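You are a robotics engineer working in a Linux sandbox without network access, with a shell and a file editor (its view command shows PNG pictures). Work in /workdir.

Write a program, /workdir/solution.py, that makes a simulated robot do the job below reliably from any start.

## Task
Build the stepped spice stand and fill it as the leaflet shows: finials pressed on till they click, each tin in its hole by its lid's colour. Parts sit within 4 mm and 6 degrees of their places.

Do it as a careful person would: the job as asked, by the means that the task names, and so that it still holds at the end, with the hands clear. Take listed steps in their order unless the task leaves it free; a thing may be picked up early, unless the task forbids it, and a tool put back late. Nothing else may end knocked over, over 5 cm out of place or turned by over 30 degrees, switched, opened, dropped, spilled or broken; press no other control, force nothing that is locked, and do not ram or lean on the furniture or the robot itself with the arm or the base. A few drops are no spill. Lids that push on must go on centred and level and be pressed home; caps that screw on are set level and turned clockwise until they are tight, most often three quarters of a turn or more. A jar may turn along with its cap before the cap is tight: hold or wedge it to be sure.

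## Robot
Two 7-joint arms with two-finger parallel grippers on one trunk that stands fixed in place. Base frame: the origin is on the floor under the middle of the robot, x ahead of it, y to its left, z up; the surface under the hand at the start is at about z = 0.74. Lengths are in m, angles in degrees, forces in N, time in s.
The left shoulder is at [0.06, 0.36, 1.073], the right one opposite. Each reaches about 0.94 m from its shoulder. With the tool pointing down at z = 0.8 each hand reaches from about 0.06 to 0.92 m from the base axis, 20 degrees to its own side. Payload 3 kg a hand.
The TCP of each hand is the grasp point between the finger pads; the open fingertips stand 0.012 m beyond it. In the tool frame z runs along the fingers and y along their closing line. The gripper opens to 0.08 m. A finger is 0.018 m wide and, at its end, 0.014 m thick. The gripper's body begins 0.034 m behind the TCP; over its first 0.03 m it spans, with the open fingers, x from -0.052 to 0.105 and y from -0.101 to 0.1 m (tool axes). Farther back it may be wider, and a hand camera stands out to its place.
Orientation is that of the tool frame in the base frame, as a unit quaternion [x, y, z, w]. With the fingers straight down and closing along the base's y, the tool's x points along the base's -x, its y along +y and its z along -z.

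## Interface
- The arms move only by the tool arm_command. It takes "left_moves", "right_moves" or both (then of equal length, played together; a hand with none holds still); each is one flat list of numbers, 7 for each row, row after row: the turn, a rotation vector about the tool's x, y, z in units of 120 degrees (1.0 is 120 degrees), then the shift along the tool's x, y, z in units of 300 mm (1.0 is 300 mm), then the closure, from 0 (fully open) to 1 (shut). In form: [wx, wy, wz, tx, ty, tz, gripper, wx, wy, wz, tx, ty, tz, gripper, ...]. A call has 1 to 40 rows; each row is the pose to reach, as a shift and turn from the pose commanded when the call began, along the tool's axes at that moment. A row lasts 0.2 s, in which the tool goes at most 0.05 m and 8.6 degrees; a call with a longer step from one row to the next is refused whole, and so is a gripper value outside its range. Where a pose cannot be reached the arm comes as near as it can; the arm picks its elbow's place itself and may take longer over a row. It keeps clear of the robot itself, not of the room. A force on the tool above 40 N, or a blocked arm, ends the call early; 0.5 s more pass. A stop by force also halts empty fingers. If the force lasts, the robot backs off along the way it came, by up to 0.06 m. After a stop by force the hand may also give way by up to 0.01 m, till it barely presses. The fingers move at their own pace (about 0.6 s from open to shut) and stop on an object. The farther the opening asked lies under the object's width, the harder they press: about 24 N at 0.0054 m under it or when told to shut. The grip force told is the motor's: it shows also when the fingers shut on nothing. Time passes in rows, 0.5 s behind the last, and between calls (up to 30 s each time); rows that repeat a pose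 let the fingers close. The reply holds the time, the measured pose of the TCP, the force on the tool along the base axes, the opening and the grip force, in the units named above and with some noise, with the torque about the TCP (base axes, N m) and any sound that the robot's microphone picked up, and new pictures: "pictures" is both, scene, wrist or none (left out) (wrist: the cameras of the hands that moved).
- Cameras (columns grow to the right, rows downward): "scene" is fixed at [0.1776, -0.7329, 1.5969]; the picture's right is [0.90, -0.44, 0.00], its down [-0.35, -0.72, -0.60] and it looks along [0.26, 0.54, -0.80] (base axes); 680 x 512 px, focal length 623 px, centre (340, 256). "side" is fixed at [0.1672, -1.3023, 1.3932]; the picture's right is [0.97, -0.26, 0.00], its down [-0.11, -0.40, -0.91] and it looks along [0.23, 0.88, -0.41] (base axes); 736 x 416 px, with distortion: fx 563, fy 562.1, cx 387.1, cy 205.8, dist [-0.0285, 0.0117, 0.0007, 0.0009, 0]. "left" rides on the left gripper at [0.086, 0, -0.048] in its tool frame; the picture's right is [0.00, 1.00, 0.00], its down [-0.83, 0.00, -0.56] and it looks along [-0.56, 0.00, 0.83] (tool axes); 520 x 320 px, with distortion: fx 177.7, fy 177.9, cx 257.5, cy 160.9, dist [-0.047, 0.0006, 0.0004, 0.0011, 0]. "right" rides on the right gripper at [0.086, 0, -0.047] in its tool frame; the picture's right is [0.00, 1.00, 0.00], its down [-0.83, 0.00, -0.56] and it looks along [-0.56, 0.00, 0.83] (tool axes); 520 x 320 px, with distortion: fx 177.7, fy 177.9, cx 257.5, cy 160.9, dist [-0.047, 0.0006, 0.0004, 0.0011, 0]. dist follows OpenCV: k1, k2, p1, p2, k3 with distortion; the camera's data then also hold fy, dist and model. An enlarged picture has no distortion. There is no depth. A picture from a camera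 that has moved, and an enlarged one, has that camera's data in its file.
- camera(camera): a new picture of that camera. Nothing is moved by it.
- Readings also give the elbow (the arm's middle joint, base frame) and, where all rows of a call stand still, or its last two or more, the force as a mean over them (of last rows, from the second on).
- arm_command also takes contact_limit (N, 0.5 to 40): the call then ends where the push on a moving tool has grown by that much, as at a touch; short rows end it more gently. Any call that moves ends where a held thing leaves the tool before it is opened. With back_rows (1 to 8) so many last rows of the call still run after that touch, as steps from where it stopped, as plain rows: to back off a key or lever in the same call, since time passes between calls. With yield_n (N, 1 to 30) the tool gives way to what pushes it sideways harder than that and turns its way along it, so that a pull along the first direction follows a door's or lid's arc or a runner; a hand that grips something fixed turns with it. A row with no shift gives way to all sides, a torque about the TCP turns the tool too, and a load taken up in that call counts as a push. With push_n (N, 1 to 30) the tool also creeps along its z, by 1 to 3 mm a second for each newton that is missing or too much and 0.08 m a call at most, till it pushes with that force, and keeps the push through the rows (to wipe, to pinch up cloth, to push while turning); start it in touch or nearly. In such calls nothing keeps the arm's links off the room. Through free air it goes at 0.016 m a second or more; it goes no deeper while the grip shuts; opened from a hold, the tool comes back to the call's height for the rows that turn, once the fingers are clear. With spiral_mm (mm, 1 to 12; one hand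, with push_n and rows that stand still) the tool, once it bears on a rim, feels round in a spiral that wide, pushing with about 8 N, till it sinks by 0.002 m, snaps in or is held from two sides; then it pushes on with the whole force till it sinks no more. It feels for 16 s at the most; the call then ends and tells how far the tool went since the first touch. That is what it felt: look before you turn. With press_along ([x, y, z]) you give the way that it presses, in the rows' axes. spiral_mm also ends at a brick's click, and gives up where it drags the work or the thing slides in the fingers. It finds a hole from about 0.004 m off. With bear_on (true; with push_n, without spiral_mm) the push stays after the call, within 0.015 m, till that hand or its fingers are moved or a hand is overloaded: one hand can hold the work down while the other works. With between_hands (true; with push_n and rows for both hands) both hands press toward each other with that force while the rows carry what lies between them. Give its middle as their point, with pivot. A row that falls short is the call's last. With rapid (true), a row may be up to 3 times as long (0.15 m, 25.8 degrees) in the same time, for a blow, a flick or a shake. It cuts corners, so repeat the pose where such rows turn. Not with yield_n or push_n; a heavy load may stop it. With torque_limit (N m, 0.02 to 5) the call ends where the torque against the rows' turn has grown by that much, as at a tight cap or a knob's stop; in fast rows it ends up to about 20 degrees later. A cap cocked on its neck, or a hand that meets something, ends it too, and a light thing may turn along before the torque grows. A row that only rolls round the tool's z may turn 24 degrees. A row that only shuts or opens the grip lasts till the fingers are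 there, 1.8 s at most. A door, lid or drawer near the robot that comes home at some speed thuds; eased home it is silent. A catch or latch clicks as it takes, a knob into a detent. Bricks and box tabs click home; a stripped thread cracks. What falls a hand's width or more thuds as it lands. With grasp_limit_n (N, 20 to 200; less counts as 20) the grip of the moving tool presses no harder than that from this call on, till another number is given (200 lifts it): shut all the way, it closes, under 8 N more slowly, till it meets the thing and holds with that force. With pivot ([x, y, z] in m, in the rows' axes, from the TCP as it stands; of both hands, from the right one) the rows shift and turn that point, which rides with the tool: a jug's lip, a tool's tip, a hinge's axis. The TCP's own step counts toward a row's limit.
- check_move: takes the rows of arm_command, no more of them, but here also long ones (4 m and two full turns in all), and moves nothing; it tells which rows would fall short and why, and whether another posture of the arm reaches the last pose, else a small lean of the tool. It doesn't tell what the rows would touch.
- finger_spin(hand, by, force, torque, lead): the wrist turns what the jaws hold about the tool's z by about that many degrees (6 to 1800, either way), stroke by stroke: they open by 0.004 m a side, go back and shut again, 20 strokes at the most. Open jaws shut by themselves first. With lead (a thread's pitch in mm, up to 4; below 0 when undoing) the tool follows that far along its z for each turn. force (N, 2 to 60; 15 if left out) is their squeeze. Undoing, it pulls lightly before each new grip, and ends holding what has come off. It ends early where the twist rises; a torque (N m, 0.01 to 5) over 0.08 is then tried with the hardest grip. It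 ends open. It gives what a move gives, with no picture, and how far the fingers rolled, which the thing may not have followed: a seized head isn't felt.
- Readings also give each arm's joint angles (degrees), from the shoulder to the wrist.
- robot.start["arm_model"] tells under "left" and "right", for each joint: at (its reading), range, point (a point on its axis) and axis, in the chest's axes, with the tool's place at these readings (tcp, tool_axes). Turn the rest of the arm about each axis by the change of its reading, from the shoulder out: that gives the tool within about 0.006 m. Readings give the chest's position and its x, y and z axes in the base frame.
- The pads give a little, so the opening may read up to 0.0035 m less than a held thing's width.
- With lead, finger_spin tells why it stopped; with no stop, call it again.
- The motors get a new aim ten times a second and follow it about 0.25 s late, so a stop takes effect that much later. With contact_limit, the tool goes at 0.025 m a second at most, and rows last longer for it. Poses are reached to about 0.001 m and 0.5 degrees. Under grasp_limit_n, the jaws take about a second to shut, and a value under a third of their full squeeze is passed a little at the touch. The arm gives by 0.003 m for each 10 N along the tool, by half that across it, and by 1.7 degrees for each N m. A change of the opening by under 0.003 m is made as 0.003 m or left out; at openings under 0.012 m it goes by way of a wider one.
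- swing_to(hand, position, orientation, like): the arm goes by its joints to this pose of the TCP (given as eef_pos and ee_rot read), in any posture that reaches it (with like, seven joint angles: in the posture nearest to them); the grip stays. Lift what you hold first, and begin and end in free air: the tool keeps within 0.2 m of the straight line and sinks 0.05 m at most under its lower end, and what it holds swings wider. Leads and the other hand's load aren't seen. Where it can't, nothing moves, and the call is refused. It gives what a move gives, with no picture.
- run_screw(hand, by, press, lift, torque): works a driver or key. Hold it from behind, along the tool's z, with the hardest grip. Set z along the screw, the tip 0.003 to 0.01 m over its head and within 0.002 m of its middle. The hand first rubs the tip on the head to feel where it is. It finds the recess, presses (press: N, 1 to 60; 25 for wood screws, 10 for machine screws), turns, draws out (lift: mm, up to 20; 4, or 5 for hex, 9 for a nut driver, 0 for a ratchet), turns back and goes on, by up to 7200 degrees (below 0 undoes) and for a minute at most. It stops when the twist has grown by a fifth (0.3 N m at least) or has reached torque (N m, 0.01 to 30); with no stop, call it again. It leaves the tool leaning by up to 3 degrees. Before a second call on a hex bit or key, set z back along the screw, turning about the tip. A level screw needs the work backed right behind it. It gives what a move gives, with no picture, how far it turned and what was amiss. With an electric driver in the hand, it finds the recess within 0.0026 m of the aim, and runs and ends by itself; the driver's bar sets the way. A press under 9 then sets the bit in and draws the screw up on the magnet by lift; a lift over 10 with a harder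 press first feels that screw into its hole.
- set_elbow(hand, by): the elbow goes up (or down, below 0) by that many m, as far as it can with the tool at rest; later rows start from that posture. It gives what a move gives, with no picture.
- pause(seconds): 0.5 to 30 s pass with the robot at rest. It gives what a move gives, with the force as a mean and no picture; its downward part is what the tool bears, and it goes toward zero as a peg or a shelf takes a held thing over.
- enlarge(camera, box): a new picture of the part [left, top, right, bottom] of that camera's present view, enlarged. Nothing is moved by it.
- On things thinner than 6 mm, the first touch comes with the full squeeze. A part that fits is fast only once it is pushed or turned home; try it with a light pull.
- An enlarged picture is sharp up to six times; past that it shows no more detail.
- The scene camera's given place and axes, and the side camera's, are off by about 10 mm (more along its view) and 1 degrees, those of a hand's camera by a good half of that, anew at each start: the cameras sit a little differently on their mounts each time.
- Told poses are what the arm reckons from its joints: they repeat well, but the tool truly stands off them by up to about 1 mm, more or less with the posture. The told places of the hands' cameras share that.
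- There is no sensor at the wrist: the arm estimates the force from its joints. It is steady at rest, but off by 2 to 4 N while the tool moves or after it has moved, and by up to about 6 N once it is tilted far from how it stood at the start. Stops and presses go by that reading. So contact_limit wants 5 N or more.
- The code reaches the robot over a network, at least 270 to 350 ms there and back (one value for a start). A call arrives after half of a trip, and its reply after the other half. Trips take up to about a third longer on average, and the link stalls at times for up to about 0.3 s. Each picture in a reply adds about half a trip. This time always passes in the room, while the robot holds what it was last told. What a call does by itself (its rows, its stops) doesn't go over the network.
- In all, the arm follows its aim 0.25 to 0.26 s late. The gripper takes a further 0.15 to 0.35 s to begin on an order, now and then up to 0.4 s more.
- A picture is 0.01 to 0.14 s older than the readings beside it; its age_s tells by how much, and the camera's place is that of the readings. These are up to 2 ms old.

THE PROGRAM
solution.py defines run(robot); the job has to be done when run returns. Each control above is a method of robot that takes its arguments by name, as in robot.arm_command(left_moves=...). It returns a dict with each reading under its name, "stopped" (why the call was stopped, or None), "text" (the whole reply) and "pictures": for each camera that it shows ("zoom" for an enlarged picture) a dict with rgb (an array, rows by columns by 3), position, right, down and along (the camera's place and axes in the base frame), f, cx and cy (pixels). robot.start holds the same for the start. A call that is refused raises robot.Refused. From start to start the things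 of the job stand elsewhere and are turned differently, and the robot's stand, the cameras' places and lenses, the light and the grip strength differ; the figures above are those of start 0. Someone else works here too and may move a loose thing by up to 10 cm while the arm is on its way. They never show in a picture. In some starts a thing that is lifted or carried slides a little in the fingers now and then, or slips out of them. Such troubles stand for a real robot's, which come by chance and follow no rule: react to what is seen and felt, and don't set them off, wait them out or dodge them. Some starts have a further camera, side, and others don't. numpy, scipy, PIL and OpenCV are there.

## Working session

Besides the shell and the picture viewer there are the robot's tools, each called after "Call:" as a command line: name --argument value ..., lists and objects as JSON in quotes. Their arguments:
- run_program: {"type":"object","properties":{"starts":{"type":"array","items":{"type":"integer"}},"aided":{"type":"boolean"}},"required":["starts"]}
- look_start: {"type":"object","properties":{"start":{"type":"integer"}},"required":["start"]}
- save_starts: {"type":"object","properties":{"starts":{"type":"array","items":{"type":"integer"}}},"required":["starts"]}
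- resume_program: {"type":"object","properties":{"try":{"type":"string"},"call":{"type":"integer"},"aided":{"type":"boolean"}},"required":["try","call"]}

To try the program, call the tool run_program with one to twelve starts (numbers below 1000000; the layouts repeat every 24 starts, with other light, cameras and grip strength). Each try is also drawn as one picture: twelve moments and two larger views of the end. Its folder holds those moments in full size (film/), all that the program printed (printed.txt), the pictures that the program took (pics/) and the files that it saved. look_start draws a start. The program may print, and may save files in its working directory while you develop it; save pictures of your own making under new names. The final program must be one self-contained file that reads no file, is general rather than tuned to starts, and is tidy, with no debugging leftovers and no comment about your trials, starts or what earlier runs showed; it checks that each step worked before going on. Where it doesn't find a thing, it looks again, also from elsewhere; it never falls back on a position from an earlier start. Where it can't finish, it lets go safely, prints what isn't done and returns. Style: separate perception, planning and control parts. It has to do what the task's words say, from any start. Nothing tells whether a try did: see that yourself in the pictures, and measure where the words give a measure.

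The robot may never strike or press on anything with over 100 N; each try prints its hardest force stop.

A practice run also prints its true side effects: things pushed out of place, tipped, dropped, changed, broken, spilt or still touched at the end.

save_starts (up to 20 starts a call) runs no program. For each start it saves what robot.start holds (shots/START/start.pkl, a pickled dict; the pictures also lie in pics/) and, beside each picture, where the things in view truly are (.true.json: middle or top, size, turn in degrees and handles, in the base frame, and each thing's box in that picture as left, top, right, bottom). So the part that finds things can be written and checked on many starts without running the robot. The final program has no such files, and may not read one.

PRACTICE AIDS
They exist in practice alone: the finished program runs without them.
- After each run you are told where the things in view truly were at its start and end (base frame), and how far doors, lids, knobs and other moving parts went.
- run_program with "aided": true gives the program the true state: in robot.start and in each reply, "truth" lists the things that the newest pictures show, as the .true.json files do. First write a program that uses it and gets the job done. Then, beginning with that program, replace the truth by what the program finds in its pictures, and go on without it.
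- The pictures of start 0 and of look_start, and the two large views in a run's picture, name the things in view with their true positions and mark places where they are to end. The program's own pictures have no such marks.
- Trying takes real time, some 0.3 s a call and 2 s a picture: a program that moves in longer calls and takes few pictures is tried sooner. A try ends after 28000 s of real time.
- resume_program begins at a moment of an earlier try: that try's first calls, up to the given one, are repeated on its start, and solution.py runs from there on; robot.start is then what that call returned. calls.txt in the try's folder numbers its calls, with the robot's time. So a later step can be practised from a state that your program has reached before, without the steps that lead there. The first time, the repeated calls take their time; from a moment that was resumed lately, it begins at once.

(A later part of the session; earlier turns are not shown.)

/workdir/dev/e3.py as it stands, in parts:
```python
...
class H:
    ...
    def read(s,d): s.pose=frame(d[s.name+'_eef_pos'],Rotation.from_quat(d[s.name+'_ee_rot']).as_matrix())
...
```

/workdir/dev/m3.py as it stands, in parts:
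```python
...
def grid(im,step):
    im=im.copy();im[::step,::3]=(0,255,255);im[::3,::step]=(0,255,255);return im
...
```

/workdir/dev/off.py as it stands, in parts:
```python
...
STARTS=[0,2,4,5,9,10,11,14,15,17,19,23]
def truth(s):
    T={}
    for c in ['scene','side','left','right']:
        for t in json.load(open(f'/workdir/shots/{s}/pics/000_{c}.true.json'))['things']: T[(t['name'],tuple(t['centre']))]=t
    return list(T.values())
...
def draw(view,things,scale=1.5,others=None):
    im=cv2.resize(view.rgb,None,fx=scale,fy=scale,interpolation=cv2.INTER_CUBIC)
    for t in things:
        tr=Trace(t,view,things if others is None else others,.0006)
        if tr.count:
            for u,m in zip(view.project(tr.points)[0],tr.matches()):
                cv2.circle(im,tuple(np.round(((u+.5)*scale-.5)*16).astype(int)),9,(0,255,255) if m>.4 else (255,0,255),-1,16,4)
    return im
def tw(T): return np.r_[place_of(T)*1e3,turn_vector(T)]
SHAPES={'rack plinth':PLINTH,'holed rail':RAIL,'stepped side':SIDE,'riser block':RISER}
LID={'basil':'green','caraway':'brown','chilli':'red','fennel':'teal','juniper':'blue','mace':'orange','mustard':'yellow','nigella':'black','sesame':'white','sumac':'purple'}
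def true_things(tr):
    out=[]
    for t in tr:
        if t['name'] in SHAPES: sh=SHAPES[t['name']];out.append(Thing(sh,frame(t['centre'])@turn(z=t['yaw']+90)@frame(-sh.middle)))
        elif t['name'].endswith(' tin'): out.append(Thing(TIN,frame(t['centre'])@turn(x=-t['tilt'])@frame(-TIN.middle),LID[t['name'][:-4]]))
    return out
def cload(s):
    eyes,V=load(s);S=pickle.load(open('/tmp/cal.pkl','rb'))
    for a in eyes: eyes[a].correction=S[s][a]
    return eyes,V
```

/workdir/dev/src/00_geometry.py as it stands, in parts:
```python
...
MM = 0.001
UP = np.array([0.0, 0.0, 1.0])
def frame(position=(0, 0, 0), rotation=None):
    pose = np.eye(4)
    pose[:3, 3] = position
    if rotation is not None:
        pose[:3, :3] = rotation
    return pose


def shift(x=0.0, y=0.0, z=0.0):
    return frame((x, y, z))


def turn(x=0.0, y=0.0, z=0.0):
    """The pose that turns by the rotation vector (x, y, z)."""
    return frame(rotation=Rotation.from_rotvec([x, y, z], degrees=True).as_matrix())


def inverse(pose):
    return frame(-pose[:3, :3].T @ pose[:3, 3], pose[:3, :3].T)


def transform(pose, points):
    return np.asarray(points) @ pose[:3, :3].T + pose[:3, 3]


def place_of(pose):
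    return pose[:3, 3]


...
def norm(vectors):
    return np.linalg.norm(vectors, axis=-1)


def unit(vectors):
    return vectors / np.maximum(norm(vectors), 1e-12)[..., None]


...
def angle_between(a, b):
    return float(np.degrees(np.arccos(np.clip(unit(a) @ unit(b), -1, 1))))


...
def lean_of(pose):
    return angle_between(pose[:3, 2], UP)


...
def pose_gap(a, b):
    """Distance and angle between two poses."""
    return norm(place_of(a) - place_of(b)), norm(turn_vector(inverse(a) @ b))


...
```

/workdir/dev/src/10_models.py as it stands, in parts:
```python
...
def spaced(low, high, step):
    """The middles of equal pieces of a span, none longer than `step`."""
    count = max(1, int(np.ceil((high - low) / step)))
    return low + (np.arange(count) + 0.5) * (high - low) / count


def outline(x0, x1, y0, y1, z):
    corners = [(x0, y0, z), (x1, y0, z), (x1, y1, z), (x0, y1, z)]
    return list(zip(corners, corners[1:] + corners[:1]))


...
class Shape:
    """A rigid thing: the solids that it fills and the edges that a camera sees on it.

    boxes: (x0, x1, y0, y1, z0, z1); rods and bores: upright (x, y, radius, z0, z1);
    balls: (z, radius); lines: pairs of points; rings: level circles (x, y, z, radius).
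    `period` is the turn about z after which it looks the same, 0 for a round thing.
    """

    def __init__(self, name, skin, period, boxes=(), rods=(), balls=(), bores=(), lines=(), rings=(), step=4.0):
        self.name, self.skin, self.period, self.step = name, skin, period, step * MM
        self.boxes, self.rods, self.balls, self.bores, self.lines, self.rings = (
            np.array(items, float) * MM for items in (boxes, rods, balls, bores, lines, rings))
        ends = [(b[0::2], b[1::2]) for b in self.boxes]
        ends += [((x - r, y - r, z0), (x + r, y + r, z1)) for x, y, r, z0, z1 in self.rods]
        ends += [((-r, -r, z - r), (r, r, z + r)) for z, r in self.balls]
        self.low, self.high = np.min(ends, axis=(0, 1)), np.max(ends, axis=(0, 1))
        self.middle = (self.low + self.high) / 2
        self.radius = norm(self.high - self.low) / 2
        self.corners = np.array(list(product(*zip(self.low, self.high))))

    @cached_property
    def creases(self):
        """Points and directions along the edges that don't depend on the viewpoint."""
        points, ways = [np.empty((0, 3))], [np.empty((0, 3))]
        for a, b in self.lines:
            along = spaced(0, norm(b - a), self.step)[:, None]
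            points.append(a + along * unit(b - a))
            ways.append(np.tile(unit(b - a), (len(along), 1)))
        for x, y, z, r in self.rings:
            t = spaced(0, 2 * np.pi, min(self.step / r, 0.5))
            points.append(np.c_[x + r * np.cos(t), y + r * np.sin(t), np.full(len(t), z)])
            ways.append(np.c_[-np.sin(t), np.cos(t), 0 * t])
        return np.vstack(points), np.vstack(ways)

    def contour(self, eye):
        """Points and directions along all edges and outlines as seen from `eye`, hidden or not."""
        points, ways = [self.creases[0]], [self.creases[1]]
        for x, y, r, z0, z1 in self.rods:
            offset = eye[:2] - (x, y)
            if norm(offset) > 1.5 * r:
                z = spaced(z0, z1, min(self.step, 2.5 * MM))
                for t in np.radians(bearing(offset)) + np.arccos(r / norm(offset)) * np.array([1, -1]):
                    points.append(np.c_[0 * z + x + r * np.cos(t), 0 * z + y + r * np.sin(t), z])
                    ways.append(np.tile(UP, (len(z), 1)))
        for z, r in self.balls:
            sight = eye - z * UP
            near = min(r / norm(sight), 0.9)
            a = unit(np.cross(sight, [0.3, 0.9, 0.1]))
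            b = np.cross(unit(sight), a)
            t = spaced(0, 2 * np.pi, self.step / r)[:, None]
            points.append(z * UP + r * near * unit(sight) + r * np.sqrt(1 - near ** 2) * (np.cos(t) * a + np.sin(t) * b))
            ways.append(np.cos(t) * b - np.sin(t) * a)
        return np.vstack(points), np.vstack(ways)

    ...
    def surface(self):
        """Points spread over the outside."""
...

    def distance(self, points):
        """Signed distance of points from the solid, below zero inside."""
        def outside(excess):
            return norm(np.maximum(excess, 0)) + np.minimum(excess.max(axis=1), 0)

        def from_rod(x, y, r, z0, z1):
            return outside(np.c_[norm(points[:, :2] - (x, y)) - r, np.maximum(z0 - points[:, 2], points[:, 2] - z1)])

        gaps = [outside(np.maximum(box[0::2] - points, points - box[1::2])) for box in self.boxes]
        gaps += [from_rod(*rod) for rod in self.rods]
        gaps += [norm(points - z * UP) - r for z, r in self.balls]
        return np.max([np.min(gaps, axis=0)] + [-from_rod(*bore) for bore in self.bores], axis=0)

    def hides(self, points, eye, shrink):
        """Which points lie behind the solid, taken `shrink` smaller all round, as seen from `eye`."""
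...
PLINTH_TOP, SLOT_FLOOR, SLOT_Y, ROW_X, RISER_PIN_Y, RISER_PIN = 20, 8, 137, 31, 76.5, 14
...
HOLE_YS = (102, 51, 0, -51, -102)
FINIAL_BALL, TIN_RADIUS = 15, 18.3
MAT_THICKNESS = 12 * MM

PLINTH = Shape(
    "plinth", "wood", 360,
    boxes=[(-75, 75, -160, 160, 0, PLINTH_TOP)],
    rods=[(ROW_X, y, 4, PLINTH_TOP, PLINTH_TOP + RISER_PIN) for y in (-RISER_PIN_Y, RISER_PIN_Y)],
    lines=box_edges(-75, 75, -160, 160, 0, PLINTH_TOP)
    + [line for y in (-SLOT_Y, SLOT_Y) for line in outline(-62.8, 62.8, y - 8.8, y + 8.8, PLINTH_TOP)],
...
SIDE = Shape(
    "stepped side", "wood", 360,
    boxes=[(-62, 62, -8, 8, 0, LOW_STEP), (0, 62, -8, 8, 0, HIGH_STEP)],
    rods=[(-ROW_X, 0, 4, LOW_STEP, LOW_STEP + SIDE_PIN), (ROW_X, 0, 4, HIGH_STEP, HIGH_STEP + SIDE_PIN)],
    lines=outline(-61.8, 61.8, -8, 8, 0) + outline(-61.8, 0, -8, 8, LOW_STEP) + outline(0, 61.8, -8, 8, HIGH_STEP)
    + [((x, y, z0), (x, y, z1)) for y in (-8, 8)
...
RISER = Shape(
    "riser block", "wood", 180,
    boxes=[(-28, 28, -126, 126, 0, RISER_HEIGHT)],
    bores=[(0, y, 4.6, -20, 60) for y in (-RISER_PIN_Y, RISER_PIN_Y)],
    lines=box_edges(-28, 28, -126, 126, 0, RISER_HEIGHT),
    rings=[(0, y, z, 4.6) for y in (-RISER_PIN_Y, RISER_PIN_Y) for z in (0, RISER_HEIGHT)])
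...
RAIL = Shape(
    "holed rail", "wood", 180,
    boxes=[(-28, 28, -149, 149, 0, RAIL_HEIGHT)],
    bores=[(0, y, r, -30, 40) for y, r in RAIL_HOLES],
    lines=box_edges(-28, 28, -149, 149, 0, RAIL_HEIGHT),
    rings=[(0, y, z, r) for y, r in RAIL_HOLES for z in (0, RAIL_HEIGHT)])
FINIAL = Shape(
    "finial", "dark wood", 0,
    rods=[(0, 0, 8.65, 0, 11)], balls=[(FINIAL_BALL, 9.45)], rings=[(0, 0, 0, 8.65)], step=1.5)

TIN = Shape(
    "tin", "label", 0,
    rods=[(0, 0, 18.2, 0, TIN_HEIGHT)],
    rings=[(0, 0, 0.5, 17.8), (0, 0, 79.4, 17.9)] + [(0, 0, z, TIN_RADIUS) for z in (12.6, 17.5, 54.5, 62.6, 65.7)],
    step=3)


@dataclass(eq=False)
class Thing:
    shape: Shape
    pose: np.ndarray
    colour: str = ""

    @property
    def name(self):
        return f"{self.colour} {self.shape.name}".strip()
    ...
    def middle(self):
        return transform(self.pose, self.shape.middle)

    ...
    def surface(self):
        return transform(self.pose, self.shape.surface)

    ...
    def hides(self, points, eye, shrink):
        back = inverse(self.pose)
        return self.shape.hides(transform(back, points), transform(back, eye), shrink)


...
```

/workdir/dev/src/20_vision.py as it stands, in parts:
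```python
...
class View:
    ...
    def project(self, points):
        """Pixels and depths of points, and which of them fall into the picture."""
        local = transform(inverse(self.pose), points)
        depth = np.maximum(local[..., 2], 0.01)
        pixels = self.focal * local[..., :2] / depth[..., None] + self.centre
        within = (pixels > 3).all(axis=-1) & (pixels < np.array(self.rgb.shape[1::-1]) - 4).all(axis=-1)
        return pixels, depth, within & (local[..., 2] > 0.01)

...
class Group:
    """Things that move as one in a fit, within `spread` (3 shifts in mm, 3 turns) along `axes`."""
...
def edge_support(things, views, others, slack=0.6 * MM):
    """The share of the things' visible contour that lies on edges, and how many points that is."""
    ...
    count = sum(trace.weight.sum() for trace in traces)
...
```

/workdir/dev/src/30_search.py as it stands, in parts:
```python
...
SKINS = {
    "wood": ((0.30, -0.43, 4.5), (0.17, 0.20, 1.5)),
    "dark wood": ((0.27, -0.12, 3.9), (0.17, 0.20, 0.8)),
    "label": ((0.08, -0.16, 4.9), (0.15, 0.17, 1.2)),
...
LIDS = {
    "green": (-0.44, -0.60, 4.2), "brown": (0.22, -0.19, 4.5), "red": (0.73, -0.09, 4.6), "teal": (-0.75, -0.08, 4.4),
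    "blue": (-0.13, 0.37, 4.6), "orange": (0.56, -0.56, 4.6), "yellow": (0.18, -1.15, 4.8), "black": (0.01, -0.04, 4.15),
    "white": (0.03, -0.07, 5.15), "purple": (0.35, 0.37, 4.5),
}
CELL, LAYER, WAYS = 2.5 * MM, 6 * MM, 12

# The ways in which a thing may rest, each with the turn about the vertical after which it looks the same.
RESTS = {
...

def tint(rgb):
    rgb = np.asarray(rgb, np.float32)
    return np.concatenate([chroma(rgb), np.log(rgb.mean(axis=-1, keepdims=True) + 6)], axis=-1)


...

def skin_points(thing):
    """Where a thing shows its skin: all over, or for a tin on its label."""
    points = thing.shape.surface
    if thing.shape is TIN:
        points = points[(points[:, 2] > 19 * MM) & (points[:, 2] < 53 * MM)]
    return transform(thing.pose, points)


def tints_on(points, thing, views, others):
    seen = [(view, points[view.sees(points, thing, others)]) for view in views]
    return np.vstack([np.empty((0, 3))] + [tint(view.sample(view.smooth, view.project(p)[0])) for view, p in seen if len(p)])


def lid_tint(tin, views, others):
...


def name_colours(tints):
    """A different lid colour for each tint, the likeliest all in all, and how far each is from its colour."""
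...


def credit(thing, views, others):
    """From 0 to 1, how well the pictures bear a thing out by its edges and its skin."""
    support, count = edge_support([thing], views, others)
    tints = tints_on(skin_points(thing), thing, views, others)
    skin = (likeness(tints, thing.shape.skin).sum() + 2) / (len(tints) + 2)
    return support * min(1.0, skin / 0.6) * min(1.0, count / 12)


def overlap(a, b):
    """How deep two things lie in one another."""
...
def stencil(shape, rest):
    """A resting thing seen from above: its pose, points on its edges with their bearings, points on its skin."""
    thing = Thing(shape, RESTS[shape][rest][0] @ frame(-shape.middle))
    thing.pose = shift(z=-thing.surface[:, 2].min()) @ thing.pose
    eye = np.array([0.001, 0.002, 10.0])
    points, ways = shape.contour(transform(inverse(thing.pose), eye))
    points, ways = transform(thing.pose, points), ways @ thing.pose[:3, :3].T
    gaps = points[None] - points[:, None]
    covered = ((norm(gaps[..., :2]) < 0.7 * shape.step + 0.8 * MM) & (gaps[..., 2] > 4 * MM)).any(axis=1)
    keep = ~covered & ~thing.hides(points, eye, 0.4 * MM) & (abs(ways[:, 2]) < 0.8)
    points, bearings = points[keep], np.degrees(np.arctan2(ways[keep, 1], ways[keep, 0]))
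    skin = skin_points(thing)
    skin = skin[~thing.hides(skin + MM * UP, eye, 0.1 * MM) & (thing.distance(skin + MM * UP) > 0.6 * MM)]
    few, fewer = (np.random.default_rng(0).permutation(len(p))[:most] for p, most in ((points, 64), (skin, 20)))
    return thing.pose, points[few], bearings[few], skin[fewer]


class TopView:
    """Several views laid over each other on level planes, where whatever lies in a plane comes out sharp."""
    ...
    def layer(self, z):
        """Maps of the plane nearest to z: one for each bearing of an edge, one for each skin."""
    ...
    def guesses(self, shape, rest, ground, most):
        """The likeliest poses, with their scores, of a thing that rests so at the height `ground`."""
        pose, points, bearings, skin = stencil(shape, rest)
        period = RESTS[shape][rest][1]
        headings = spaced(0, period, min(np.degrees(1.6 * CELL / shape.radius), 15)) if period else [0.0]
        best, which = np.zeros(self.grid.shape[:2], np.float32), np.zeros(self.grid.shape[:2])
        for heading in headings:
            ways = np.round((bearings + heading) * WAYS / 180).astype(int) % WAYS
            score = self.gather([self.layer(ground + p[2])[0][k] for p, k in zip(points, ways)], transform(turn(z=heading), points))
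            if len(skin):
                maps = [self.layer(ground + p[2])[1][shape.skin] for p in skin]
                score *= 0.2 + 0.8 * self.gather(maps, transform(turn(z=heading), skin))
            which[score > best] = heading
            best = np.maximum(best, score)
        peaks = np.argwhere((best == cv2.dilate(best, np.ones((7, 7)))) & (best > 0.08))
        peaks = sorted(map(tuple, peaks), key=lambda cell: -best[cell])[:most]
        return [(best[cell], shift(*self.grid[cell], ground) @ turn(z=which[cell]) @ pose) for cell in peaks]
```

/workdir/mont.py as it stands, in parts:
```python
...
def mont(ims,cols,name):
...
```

View /tmp/a.png

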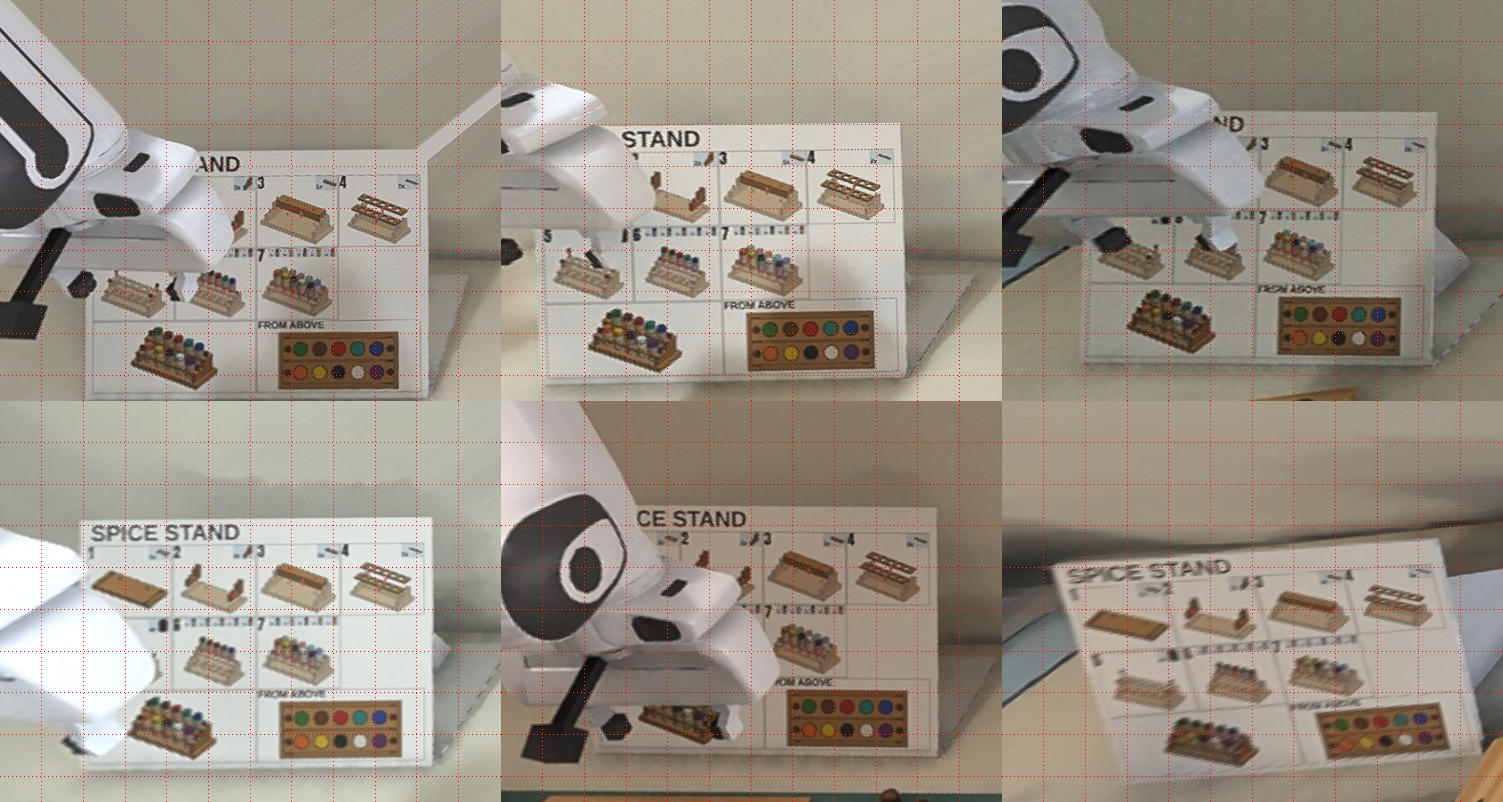

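```bash
cd /workdir/dev
python3 - <<'E'
p='/workdir/dev/src/10_models.py';s=open(p).read()
s=s.replace('''    `period` is the turn about z after which it looks the same, 0 for a round thing.
    """

    def __init__(self, name, skin, period, boxes=(), rods=(), balls=(), bores=(), lines=(), rings=(), step=4.0):
        self.name, self.skin, self.period, self.step = name, skin, period, step * MM
        self.boxes, self.rods, self.balls, self.bores, self.lines, self.rings = (
            np.array(items, float) * MM for items in (boxes, rods, balls, bores, lines, rings))
''','''    `period` is the turn about z after which it looks the same, 0 for a round thing.
    `skin` names its colour, which it has all over or within the box `patch`.
    """

    def __init__(self, name, skin, period, boxes=(), rods=(), balls=(), bores=(), lines=(), rings=(), step=4.0,
                 patch=(-999, 999) * 3):
        self.name, self.skin, self.period, self.step = name, skin, period, step * MM
        self.boxes, self.rods, self.balls, self.bores, self.lines, self.rings, self.patch = (
            np.array(items, float) * MM for items in (boxes, rods, balls, bores, lines, rings, patch))
''')
s=s.replace('''    def distance(self, points):
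        """Signed''','''    @cached_property
    def skin_points(self):
        points = self.surface[((self.surface >= self.patch[0::2]) & (self.surface <= self.patch[1::2])).all(axis=1)]
        return np.random.default_rng(0).permutation(points)[:300]

    def distance(self, points):
        """Signed''')
s=s.replace('''(12.6, 17.5, 54.5, 62.6, 65.7)],
    step=3)
''','''(12.6, 17.5, 54.5, 62.6, 65.7)],
    step=3, patch=(-20, 20, -20, 20, 19, 53))

# The leaflet's frame lies in the middle of its picture of the stand from above, which is drawn to this scale.
DRAWN = 0.457
LEAFLET = Shape(
    "leaflet", "wood", 360,
    boxes=[(-48, 249, -109, 311, -7, 0)],
    lines=outline(*DRAWN * np.array([-75, 75, -160, 160]), 0),
    rings=[(DRAWN * x, DRAWN * y, 0, DRAWN * TIN_RADIUS) for x in (-ROW_X, ROW_X) for y in HOLE_YS],
    step=4, patch=(-32, 32, -71, 71, -1, 1))
''')
s=s.replace("MAT_THICKNESS = 12 * MM\n","TABLE_Z, MAT_Z = 0.740, 0.752\n")
open(p,'w').write(s)

p='/workdir/dev/src/30_search.py';s=open(p).read()
a=s.index('# The ways in which');b=s.index('def tint(')
s=s[:a]+'''# The ways in which a thing may rest, the usual one first, each with the span of headings that differ.
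RESTS = {
    PLINTH: [(frame(), 180)],
    SIDE: [(frame(), 360), (turn(x=90), 360), (turn(x=-90), 360)],
    RISER: [(frame(), 180), (turn(y=90), 180)],
    RAIL: [(frame(), 180)],
    FINIAL: [(frame(), 0), (turn(x=88), 360)],
    TIN: [(frame(), 0), (turn(x=90), 360)],
    LEAFLET: [(turn(y=-60), 90)],
}


'''+s[b:]
a=s.index('def skin_points(');b=s.index('def tints_on(')
s=s[:a]+s[b:]
s=s.replace("tints_on(skin_points(thing), thing","tints_on(transform(thing.pose, thing.shape.skin_points), thing")
s=s.replace('''    thing = Thing(shape, RESTS[shape][rest][0] @ frame(-shape.middle))
''','''    thing = Thing(shape, RESTS[shape][rest][0] @ frame(-shape.creases[0].mean(axis=0)))
''')
s=s.replace('''    skin = skin_points(thing)
    skin = skin[~thing.hides(skin + MM * UP, eye, 0.1 * MM) & (thing.distance(skin + MM * UP) > 0.6 * MM)]
    few, fewer = (np.random.default_rng(0).permutation(len(p))[:most] for p, most in ((points, 64), (skin, 20)))
    return thing.pose, points[few], bearings[few], skin[fewer]
''','''    skin = transform(thing.pose, shape.skin_points)
    skin = skin[~thing.hides(skin + MM * UP, eye, 0.1 * MM) & (thing.distance(skin + MM * UP) > 0.3 * MM)]
    few = np.random.default_rng(0).permutation(len(points))[:64]
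    return thing.pose, points[few], bearings[few], skin[:20]
''')
s=s.replace('''        period = RESTS[shape][rest][1]
        headings = spaced(0, period, min(np.degrees(1.6 * CELL / shape.radius), 15)) if period else [0.0]
''','''        span = RESTS[shape][rest][1]
        headings = spaced(-span / 2, span / 2, min(np.degrees(1.6 * CELL / norm(points[:, :2]).max()), 15))
''')
s+='''

def find_mat(views, middle, half):
    """The mat, as the rectangle round all that has its colour."""
    top = TopView(views, middle, half)
    green = (top.layer(MAT_Z)[1]["mat"] > 0.45).astype(np.uint8)
    count, labels, sizes, _ = cv2.connectedComponentsWithStats(cv2.morphologyEx(green, cv2.MORPH_OPEN, np.ones((2, 2))))
    if count < 2:
        return None
    points = top.grid[labels == 1 + np.argmax(sizes[1:, cv2.CC_STAT_AREA])]
    (x, y), (a, b), heading = cv2.minAreaRect((points / MM).astype(np.float32))
    shape = Shape("mat", "mat", 180, boxes=[(-a / 2, a / 2, -b / 2, b / 2, (TABLE_Z - MAT_Z) / MM, 0)])
    return Thing(shape, shift(x * MM, y * MM, MAT_Z) @ turn(z=heading))


def read_leaflet(leaflet, views):
    """The lids' colours in the leaflet's picture, back row first, each row from the left; None if unclear."""
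    ring = np.array([(np.cos(t), np.sin(t), 0) for t in range(8)]) * 10
    tints = []
    for x, y in product((ROW_X, -ROW_X), HOLE_YS):
        seen = tints_on(transform(leaflet.pose, (ring + (x, y, 0)) * DRAWN * MM), leaflet, views, [])
        if not len(seen):
            return None
        tints.append(np.median(seen, axis=0))
    colours, misses = name_colours(tints)
    return colours if misses.max() < 0.6 else None


class Scene:
    """What is known of the things on the table."""

    def __init__(self):
        self.things, self.mat = [], None

    def others(self, *things):
        return [other for other in self.things if other not in things]

    def inside_mat(self, points):
        """How far within the mat's edge points lie, seen from above."""
        local = transform(inverse(self.mat.pose), np.atleast_2d(points))
        return (self.mat.shape.high[:2] - abs(local[:, :2])).min(axis=1)

    def may_rest(self, thing, ground):
        if self.mat is None:
            return ground == (TABLE_Z if thing.shape is LEAFLET else MAT_Z)
        inside = self.inside_mat(thing.middle)[0]
        return inside > -12 * MM if ground == MAT_Z else inside < 8 * MM

    def looseness(self, thing):
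        """How freely a resting thing may move in a fit: it is level unless it lies across the mat's edge."""
        inside = self.inside_mat(thing.corners) if self.mat else np.ones(1)
        level = inside.min() > 0 or inside.max() < 0 or (thing.shape.period == 0 and lean_of(thing.pose) < 20)
        return (6, 6, 0.7, 0.3, 0.3, 5) if level else (6, 6, 5, 8, 8, 5)

    def settle(self, thing, views, blur):
        """Fit a resting thing to the views, and tell how well they bear it out."""
        fit([Group([thing], self.looseness(thing))], views, self.things, blur)
        return credit(thing, views, self.things)

    def find(self, shape, wanted, top, rests=None, least=0.5):
        """Up to `wanted` things of that shape that aren't known yet, the surest first."""
        guesses = [(score, Thing(shape, pose)) for rest in rests or range(len(RESTS[shape])) for ground in (MAT_Z, TABLE_Z)
                   for score, pose in top.guesses(shape, rest, ground, 30) if self.may_rest(Thing(shape, pose), ground)]
        tried = []
        for _, thing in sorted(guesses, key=lambda guess: -guess[0]):
            taken = self.things + [found for worth, found in tried if worth > 0.7]
            if len(tried) >= 2 * wanted + 6:
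                break
            if all(overlap(thing, other) < 5 * MM for other in taken):
                twins = [thing]
                if shape.period == 360 and shape is not LEAFLET or shape.period == 0 and lean_of(thing.pose) > 45:
                    twins.append(Thing(shape, frame(thing.middle) @ turn(z=180) @ frame(-thing.middle) @ thing.pose))
                tried.append(max(((self.settle(twin, top.views, 3 * MM), twin) for twin in twins), key=lambda pair: pair[0]))
        self.tried = tried
        found = []
        for worth, thing in sorted(tried, key=lambda pair: -pair[0]):
            if worth > least and len(found) < wanted and all(overlap(thing, other) < 3 * MM for other in self.things + found):
                found.append(thing)
        return found
'''
open(p,'w').write(s)
E
cat > t6.py <<'E'
from off import *
ims=[]
for s in ([int(a) for a in sys.argv[1:]] or STARTS):
    eyes,V=cload(s);th=true_things(truth(s));P=[t for t in th if t.shape is PLINTH][0]
    views=V['right','zone']+V['left','zone']+V['right','over']
    t0=time.time();S=Scene();mid,half=P.middle[:2]+(.08,-.04),(.27,.52)
    S.mat=find_mat(views,mid,half);tv=TopView(views,mid,half)
    print(s,'mat',(S.mat.shape.high[:2]*2e3).round(),(place_of(inverse(P.pose)@S.mat.pose)[:2]*1e3).round(),end=' ')
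    for sh,n,rests in((PLINTH,1,[0]),(RAIL,2,[0]),(SIDE,2,[0]),(RISER,1,[0]),(TIN,10,[0,1]),(FINIAL,4,[0])):
        F=S.find(sh,n,tv,rests);S.things+=F;o=[]
        for w,t in sorted(S.tried,key=lambda q:-q[0])[:n+1]:
            d,u=min([(norm(t.middle-u.middle),u) for u in th if u.shape is sh]+[(1,t)],key=lambda q:q[0])
            o.append(f"{w*100:.0f}"+('' if t in F else 'x')+('' if d<.0025 or sh is FINIAL or t not in F else f'!{d*1e3:.0f}')+('F' if t in F and (sh is TIN and angle_between(t.pose[:3,2],u.pose[:3,2])>60 or sh.period==360 and pose_gap(t.pose,u.pose)[1]>20) else ''))
            t.true=u
        print('|',*o,end=' ')
    tins=[t for t in S.things if t.shape is TIN];c,m=name_colours([lid_tint(t,views,S.things) for t in tins])
    print('| col',sum(a==t.true.colour for a,t in zip(c,tins)),m.max().round(2),end=' ')
    lv=V['right','leaf'][:1]+V['right','cal']+[V['right','zone'][1]]
    F=S.find(LEAFLET,1,TopView(lv,P.middle[:2]+(.36,-.1),(.12,.3)));print('leaf',[round(w,2) for w,t in S.tried[:2]],F and read_leaflet(F[0],lv)==list(LIDS),f'{time.time()-t0:.0f}s')
    ims.append(draw(V['right','over'][0],S.things+F,1))
mont(ims,3,'/tmp/a.png')
E
python3 t6.py
```

```text
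0 mat [699. 358.] [ 88. -32.] | 91 24x | 86 86 63x | 81 79 35x | 84 | 82 82 80 80 78 76 75 72 72 70 52x | 54 42x 40x 39x 1x | col 10 0.13 leaf [np.float64(0.97), np.float64(0.71)] True 17s
2 mat [359. 700.] [ 88. -33.] | 71 29x | 76 70 54x | 88 83 39x | 92 | 82!3 81 78 76 75 74 74!3 73 72 70 20x | 61 61 59 54 | col 10 0.18 leaf [np.float64(0.99), np.float64(0.72)] True 17s
4 mat [360. 697.] [ 87. -31.] | 63 38x | 89 69 56x | 85 81 19x | 34x 32x | 82 75 74 74 72 64 63 63 59 50x 33x | 42x 37x 35x 33x 1x | col 9 0.16 leaf [np.float64(0.99), np.float64(0.66)] True 16s
5 mat [701. 359.] [ 87. -30.] | 71 28x | 71 67 49x | 83 79 30x | 88 | 72!5 69!4 69!3 68!3 68x 66 64 62 59!3 59 58 | 45x 38x 37x 36x | col 10 0.14 leaf [np.float64(0.97), np.float64(0.64)] True 16s
9 mat [699. 360.] [ 88. -32.] | 76 29x | 74 73 52x | 75 71 39x | 27x 26x | 74 73 72 71 69 68 68 67 67 65 26x | 49x 45x 44x 40x 6x | col 10 0.08 leaf [np.float64(0.96), np.float64(0.68)] True 17s
10 mat [694. 357.] [ 86. -33.] | 89 30x | 91 77 64x | 83 81 41x | 92 | 88 81 80 79 79 78 76 75 73 70 25x | 61 60 59 57 20x | col 10 0.15 leaf [np.float64(0.98), np.float64(0.73)] True 15s
11 mat [697. 357.] [ 87. -31.] | 88 30x | 91 83 66x | 79 75 36x | 91 17x | 83 81 79 78 77 77 74 74 71 61 48x | 49x 48x 43x 39x 22x | col 10 0.16 leaf [np.float64(0.96), np.float64(0.7)] True 16s
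14 mat [204. 697.] [163. -33.] | 89 29x | 88 79 62x | 53!9 34x 32x | 85 | 83 81 80 74 70 66 62!10 56!10 56!11 19x 18x | 36x 32x 30x 30x 4x | col 9 0.14 leaf [np.float64(0.95), np.float64(0.72)] True 15s
15 mat [361. 700.] [ 88. -32.] | 77 26x | 80 77 54x | 78 74 29x | 88 10x | 83 81 80 77 75 75 70 69 69 27x 24x | 23x 22x 20x 19x 18x | col 9 0.07 leaf [np.float64(0.93), np.float64(0.62)] True 16s
17 mat [675. 218.] [156. -23.] | 85 | 85 80 60x | 65!7 64!8 46x | 86 | 79 78 76 75 75 62!11 61!13 58!11 56x 19x 18x | 54 52 50 49x 25x | col 8 0.1 leaf [np.float64(0.98), np.float64(0.69)] True 15s
19 mat [698. 358.] [ 86. -34.] | 84 31x | 78!3 78 58x | 72 65 34x | 89 | 79 72 68 65 65 63 61 61 59x 56 52 | 33x 30x 24x 7x 6x | col 10 0.08 leaf [np.float64(0.93), np.float64(0.67)] True 15s
23 mat [357. 698.] [ 87. -32.] | 81 34x | 77 75 53x | 80 80 27x | 93 54x | 78 76 73 71 70 70 69 69 68 64 37x | 50x 40x 38x 35x 12x | col 10 0.31 leaf [np.float64(0.97), np.float64(0.63)] True 13s
```

```bash
cd /workdir/dev; python3 - <<'E'
p='/workdir/dev/src/30_search.py';s=open(p).read()
s=s.replace('''    points = top.grid[labels == 1 + np.argmax(sizes[1:, cv2.CC_STAT_AREA])]
''','''    areas = sizes[1:, cv2.CC_STAT_AREA]
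    points = top.grid[np.isin(labels, 1 + np.flatnonzero(areas > 0.04 * areas.max()))]
''')
open(p,'w').write(s)
E
cat > t7.py <<'E'
from off import *
ims=[]
for s in (0,4,5,14,15,19):
    eyes,V=cload(s);th=true_things(truth(s));P=[t for t in th if t.shape is PLINTH][0]
    views=V['right','zone']+V['left','zone']+V['right','over']
    S=Scene();mid,half=P.middle[:2]+(.08,-.04),(.27,.52);S.things=th
    S.mat=find_mat(views,mid,half);tv=TopView(views,P.middle[:2]+(.18,-.28),(.12,.14))
    F=S.find(FINIAL,4,tv,[0],least=.15)
    for t in F[:2]:
        T=tints_on(transform(t.pose,FINIAL.skin_points),t,views,th);print(s,edge_support([t],views,th)[0].round(2),np.median(T,0),T.std(0))
        for v in (V['right','zone'][1],V['right','zone'][3]):
            u=(v.project(t.middle)[0]*6).astype(int);im=np.pad(draw(v,[t],6),((100,100),(100,100),(0,0)));u=np.clip(u,0,[3100,1900]);ims.append(im[u[1]:u[1]+200,u[0]:u[0]+200])
mont(ims,8,'/tmp/a.png')
E
python3 t7.py
```

```text
0 0.71 [ 0.117 -0.162  3.98 ] [0.125 0.066 0.226]
0 0.65 [ 0.101 -0.172  3.88 ] [0.129 0.066 0.3  ]
4 0.73 [ 0.058 -0.136  4.039] [0.125 0.066 0.273]
4 0.78 [ 0.017 -0.123  3.903] [0.131 0.063 0.357]
5 0.62 [ 0.095 -0.128  4.072] [0.129 0.062 0.247]
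5 0.66 [ 0.038 -0.101  4.106] [0.132 0.061 0.316]
14 0.64 [ 0.168 -0.238  3.725] [0.144 0.083 0.313]
14 0.66 [ 0.098 -0.192  3.766] [0.143 0.077 0.311]
15 0.59 [ 0.063 -0.173  3.643] [0.146 0.08  0.298]
15 0.73 [-0.029 -0.131  3.714] [0.171 0.082 0.402]
19 0.55 [ 0.153 -0.215  3.821] [0.157 0.073 0.217]
19 0.59 [ 0.128 -0.209  3.771] [0.159 0.075 0.27 ]
```

View /tmp/a.png

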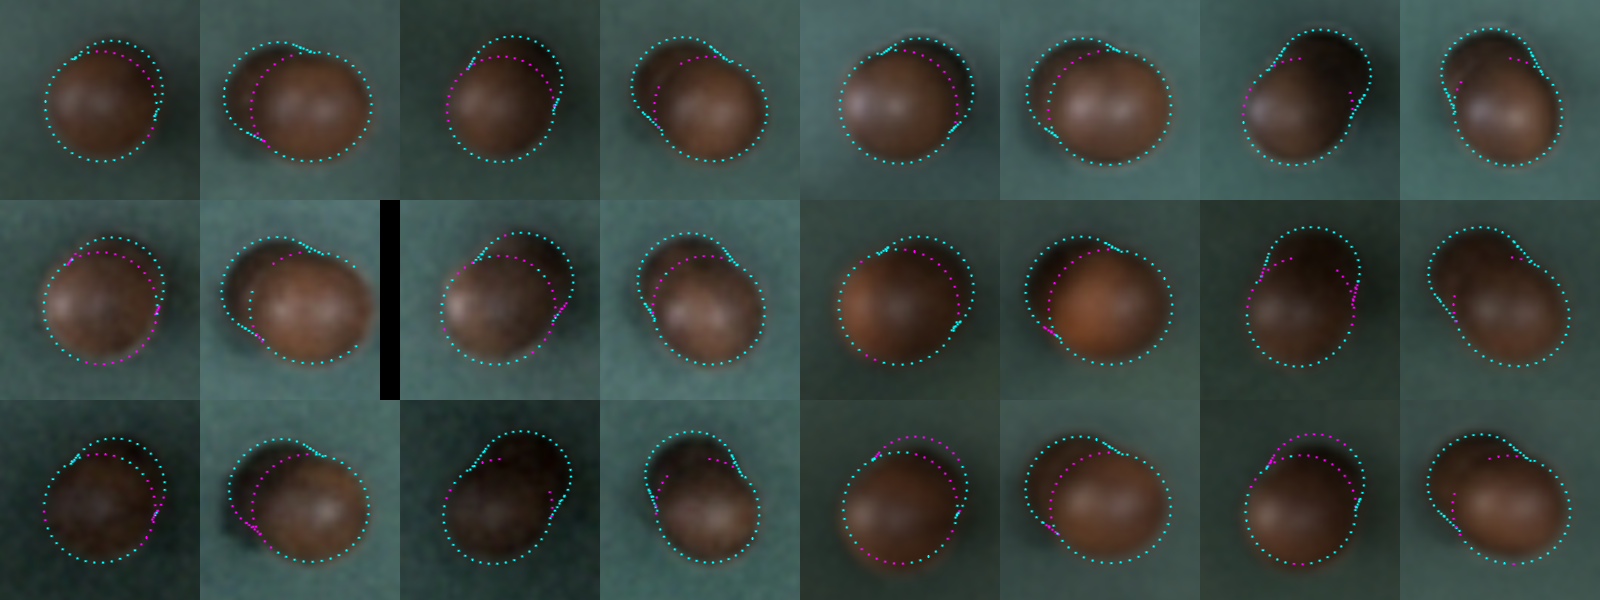

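```bash
cd /workdir/dev; python3 - <<'E'
p='/workdir/dev/src/10_models.py';s=open(p).read()
s=s.replace('''            points.append(z * UP + r * near * unit(sight) + r * np.sqrt(1 - near ** 2) * (np.cos(t) * a + np.sin(t) * b))
            ways.append(np.cos(t) * b - np.sin(t) * a)
''','''            rim = z * UP + r * near * unit(sight) + r * np.sqrt(1 - near ** 2) * (np.cos(t) * a + np.sin(t) * b)
            free = ~self.hides(rim, 2 * rim - eye, 0.3 * MM)
            points.append(rim[free])
            ways.append((np.cos(t) * b - np.sin(t) * a)[free])
''')
s=s.replace("rings=[(0, 0, 0, 8.65)], step=1.5)","rings=[(0, 0, 0, 8.65)], step=1.5,\n    patch=(-10, 10, -10, 10, 20, 30))")
open(p,'w').write(s)
p='/workdir/dev/src/30_search.py';s=open(p).read()
s=s.replace('"dark wood": ((0.27, -0.12, 3.9), (0.17, 0.20, 0.8))','"dark wood": ((0.27, -0.19, 4.1), (0.21, 0.2, 0.8))')
open(p,'w').write(s)
E
cat > t8.py <<'E'
from off import *
ims=[]
for s in (4,9,5):
    eyes,V=cload(s);tr=truth(s);th=true_things(tr);P=[t for t in th if t.shape is PLINTH][0]
    views=V['right','zone']+V['left','zone']+V['right','over']
    S=Scene();mid,half=P.middle[:2]+(.08,-.04),(.27,.52);sh=RISER if s!=5 else TIN;S.things=[t for t in th if t.shape is not sh]
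    print([t for t in tr if t['name']=='riser block'])
    S.mat=find_mat(views,mid,half);tv=TopView(views,mid,half)
    F=S.find(sh,1 if s!=5 else 10,tv,[0],least=.15)
    print([(round(w,2),tw(t.pose).round()) for w,t in S.tried[:3]], [tw(t.pose).round() for t in th if t.shape is RISER])
    ims+=[draw(v,F,1) for v in (V['right','zone'][1:] if s!=5 else V['left','zone'][:3])]
mont(ims,3,'/tmp/a.png')
E
python3 t8.py
```

```text
[{'name': 'riser block', 'centre': [0.497, -0.379, 0.768], 'size': [0.252, 0.056, 0.035], 'yaw': -88.0, 'tilt': 5, 'foot_top_z': [0.74, 0.796], 'box': [12, -32, 187, 19]}]
[(np.float64(0.35), array([ 496., -377.,  750.,    5.,    0.,    2.])), (np.float64(0.32), array([ 499., -384.,  750.,    1.,   -5.,    2.]))] [array([ 497., -379.,  750.,    0.,    0.,    2.])]
[{'name': 'riser block', 'centre': [0.433, -0.451, 0.764], 'size': [0.252, 0.056, 0.035], 'yaw': 180.0, 'tilt': 15, 'foot_top_z': [0.74, 0.789], 'box': [66, -31, 174, 137]}]
[(np.float64(0.27), array([ 436., -442.,  743.,   -7.,   -9.,  -89.])), (np.float64(0.22), array([ 433., -431.,  753.,   -2.,   -7.,  -87.])), (np.float64(0.26), array([ 437., -404.,  751.,   -4.,    4.,   90.]))] [array([ 433., -451.,  746.,   -0.,   -0.,  -90.])]
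[{'name': 'riser block', 'centre': [0.537, -0.458, 0.769], 'size': [0.252, 0.056, 0.035], 'yaw': 158.0, 'tilt': 0, 'foot_top_z': [0.752, 0.787], 'box': [115, -31, 172, 119]}]
[(np.float64(0.59), array([540., 112., 751.,   0.,  -0.,   0.])), (np.float64(0.66), array([685., 196., 754.,   0.,   0.,  -0.])), (np.float64(0.72), array([391., 207., 752.,   0.,  -0.,  -0.]))] [array([ 537., -458.,  752.,   -0.,   -0., -112.])]
```

View /tmp/a.png

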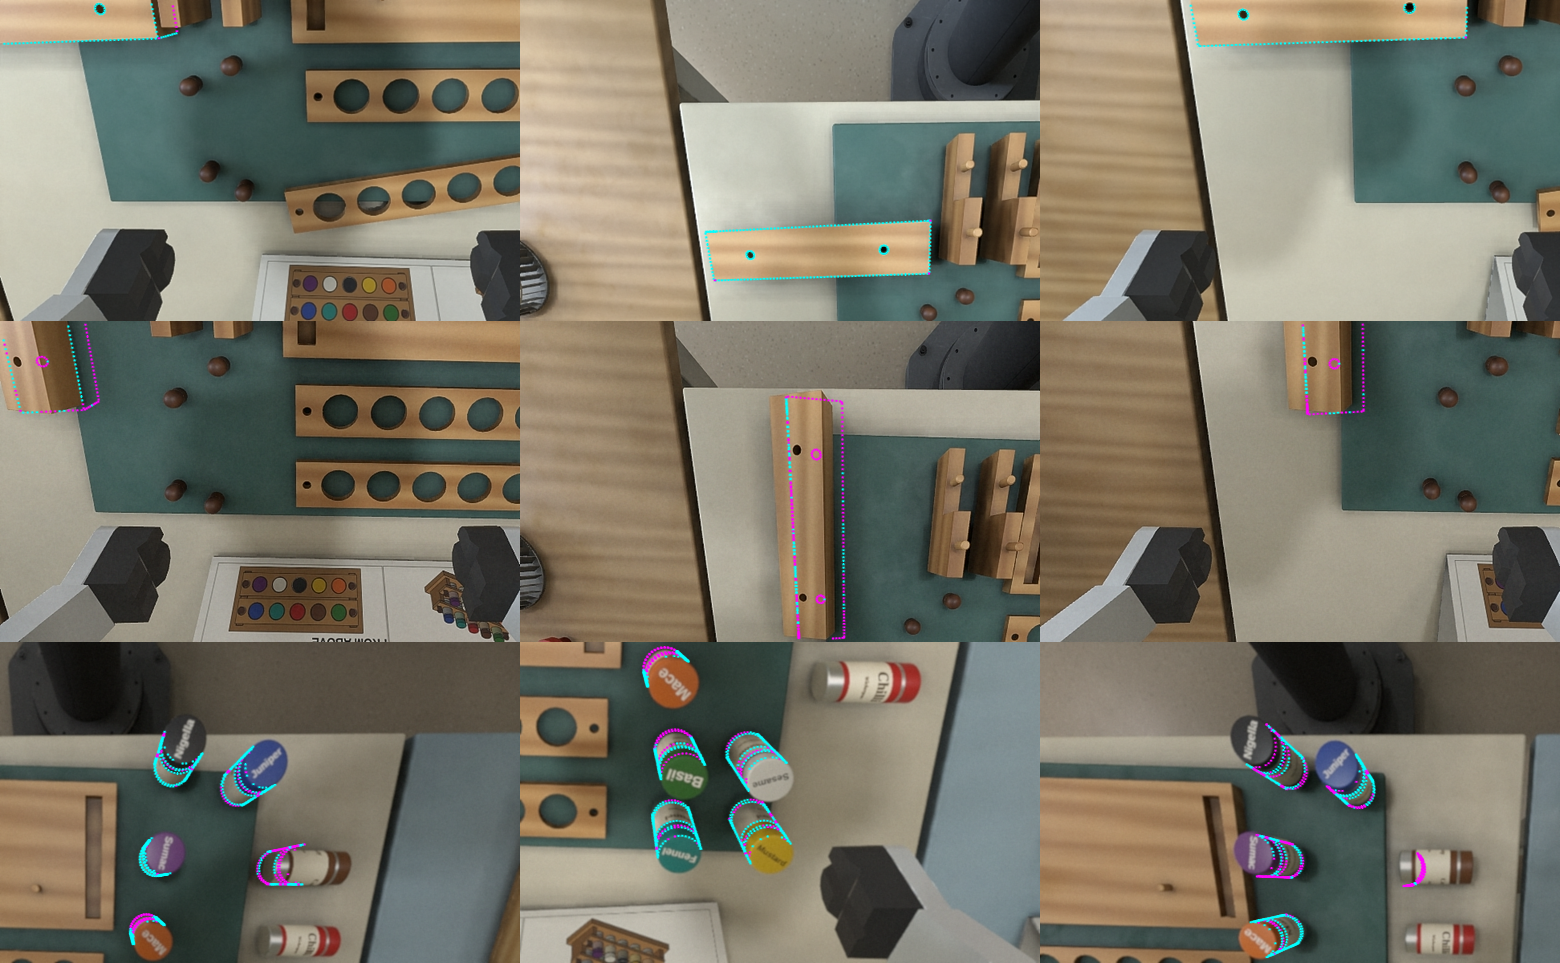

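```bash
cd /workdir/dev; python3 - <<'E'
p='/workdir/dev/src/10_models.py';s=open(p).read()
s=s.replace("rings=[(0, 0, 0.5, 17.8), (0, 0, 79.4, 17.9)]","rings=[(0, 0, 0.2, 17.95), (0, 0, 79.8, 18.05)]")
open(p,'w').write(s)
p='/workdir/dev/src/30_search.py';s=open(p).read()
s=s.replace('"wood": ((0.30, -0.43, 4.5), (0.17, 0.20, 1.5))','"wood": ((0.27, -0.41, 4.6), (0.2, 0.22, 1.8))')
s=s.replace("RISER: [(frame(), 180), (turn(y=90), 180)]","RISER: [(frame(), 180), (turn(y=14), 360), (turn(y=90), 180)]")
s=s.replace("skin / 0.6","skin / 0.5")
open(p,'w').write(s)
E
sed -i 's/(RISER,1,\[0\])/(RISER,1,[0,1])/; s/\[round(w,2) for w,t in S.tried\[:2\]\]/*[round(w,2) for w,t in S.tried[:2]]/' t6.py; python3 t6.py
```

```text
0 mat [699. 358.] [ 88. -32.] | 91 30x | 86 86 63x | 81 79 35x | 89 | 80 80 76 75 73 72 72 71 70 69 55x | 91 88 85 79 40x | col 10 0.13 leaf 0.97 0.73 True 18s
2 mat [359. 700.] [ 88. -33.] | 81 35x | 76 70 54x | 88 83 44x | 92 | 79 78 75 73 72 72 71 69!3 69 65 33x | 95 90 88 85 40x | col 10 0.18 leaf 0.99 0.78 True 17s
4 mat [360. 697.] [ 87. -31.] | 89 | 89 81 63x | 85 81 36x | 89 | 81 76 74 73 72 72 70 70 69 57 25x | 92 88 87 75 45x | col 10 0.15 leaf 0.99 0.73 True 17s
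5 mat [701. 359.] [ 87. -30.] | 71 36x | 71 67 49x | 83 79 31x | 91 | 65!5 65!3 65!3 62!4 61 57 57 56 56!3 55 45x | 83 78 75 73 37x | col 10 0.14 leaf 0.97 0.75 True 19s
9 mat [699. 360.] [ 88. -32.] | 76 37x | 74 73 52x | 75 71 39x | 84 23x | 73 73 71 70 69 68 67 66 64 64 26x | 84 75 74 73 38x | col 10 0.08 leaf 0.96 0.72 True 19s
10 mat [694. 357.] [ 86. -33.] | 89 34x | 91 77 64x | 83 81 41x | 92 | 86 79 77 77 76 75 74 73 72 66 24x | 86 84 80 80 59x | col 10 0.14 leaf 0.98 0.76 True 17s
11 mat [697. 357.] [ 87. -31.] | 88 36x | 91 83 66x | 79 75 36x | 91 23x | 79 79 77 74 74 74 73 71 69 63 48x | 84 79 78 73 35x | col 10 0.15 leaf 0.96 0.73 True 19s
14 mat [356. 698.] [ 87. -33.] | 89 33x | 88 79 62x | 77 71 34x | 85 20x | 79 79 79 77 75 69 69 69 65 18x 17x | 78 74 71 70 33x | col 9 0.08 leaf 0.95 0.74 True 17s
15 mat [361. 700.] [ 88. -32.] | 83 35x | 80 77 55x | 78 74 29x | 88 | 82 78 77 74 73 72 70 69 66 24x 22x | 81 74 71 67 59x | col 9 0.06 leaf 0.93 0.7 True 19s
17 mat [355. 697.] [ 88. -34.] | 85 | 85 80 60x | 85 82 39x | 86 | 77 76 76 74 74 74 69 67 67 53x 52x | 89 87 87 85 63x | col 9 0.08 leaf 0.98 0.71 True 16s
19 mat [698. 358.] [ 86. -34.] | 84 34x | 78!3 78 58x | 72 65 39x | 89 36x | 74 70 68 65 65 63 61 59 54 51 51x | 69 68 52 36x 33x | col 10 0.09 leaf 0.93 0.68 True 18s
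23 mat [357. 698.] [ 87. -32.] | 81 37x | 77 75 53x | 80 80 30x | 93 54x | 75 74 73 71 70 69 68 66 66 65 27x | 87 79 76 72 33x | col 10 0.29 leaf 0.97 0.7 True 17s
```

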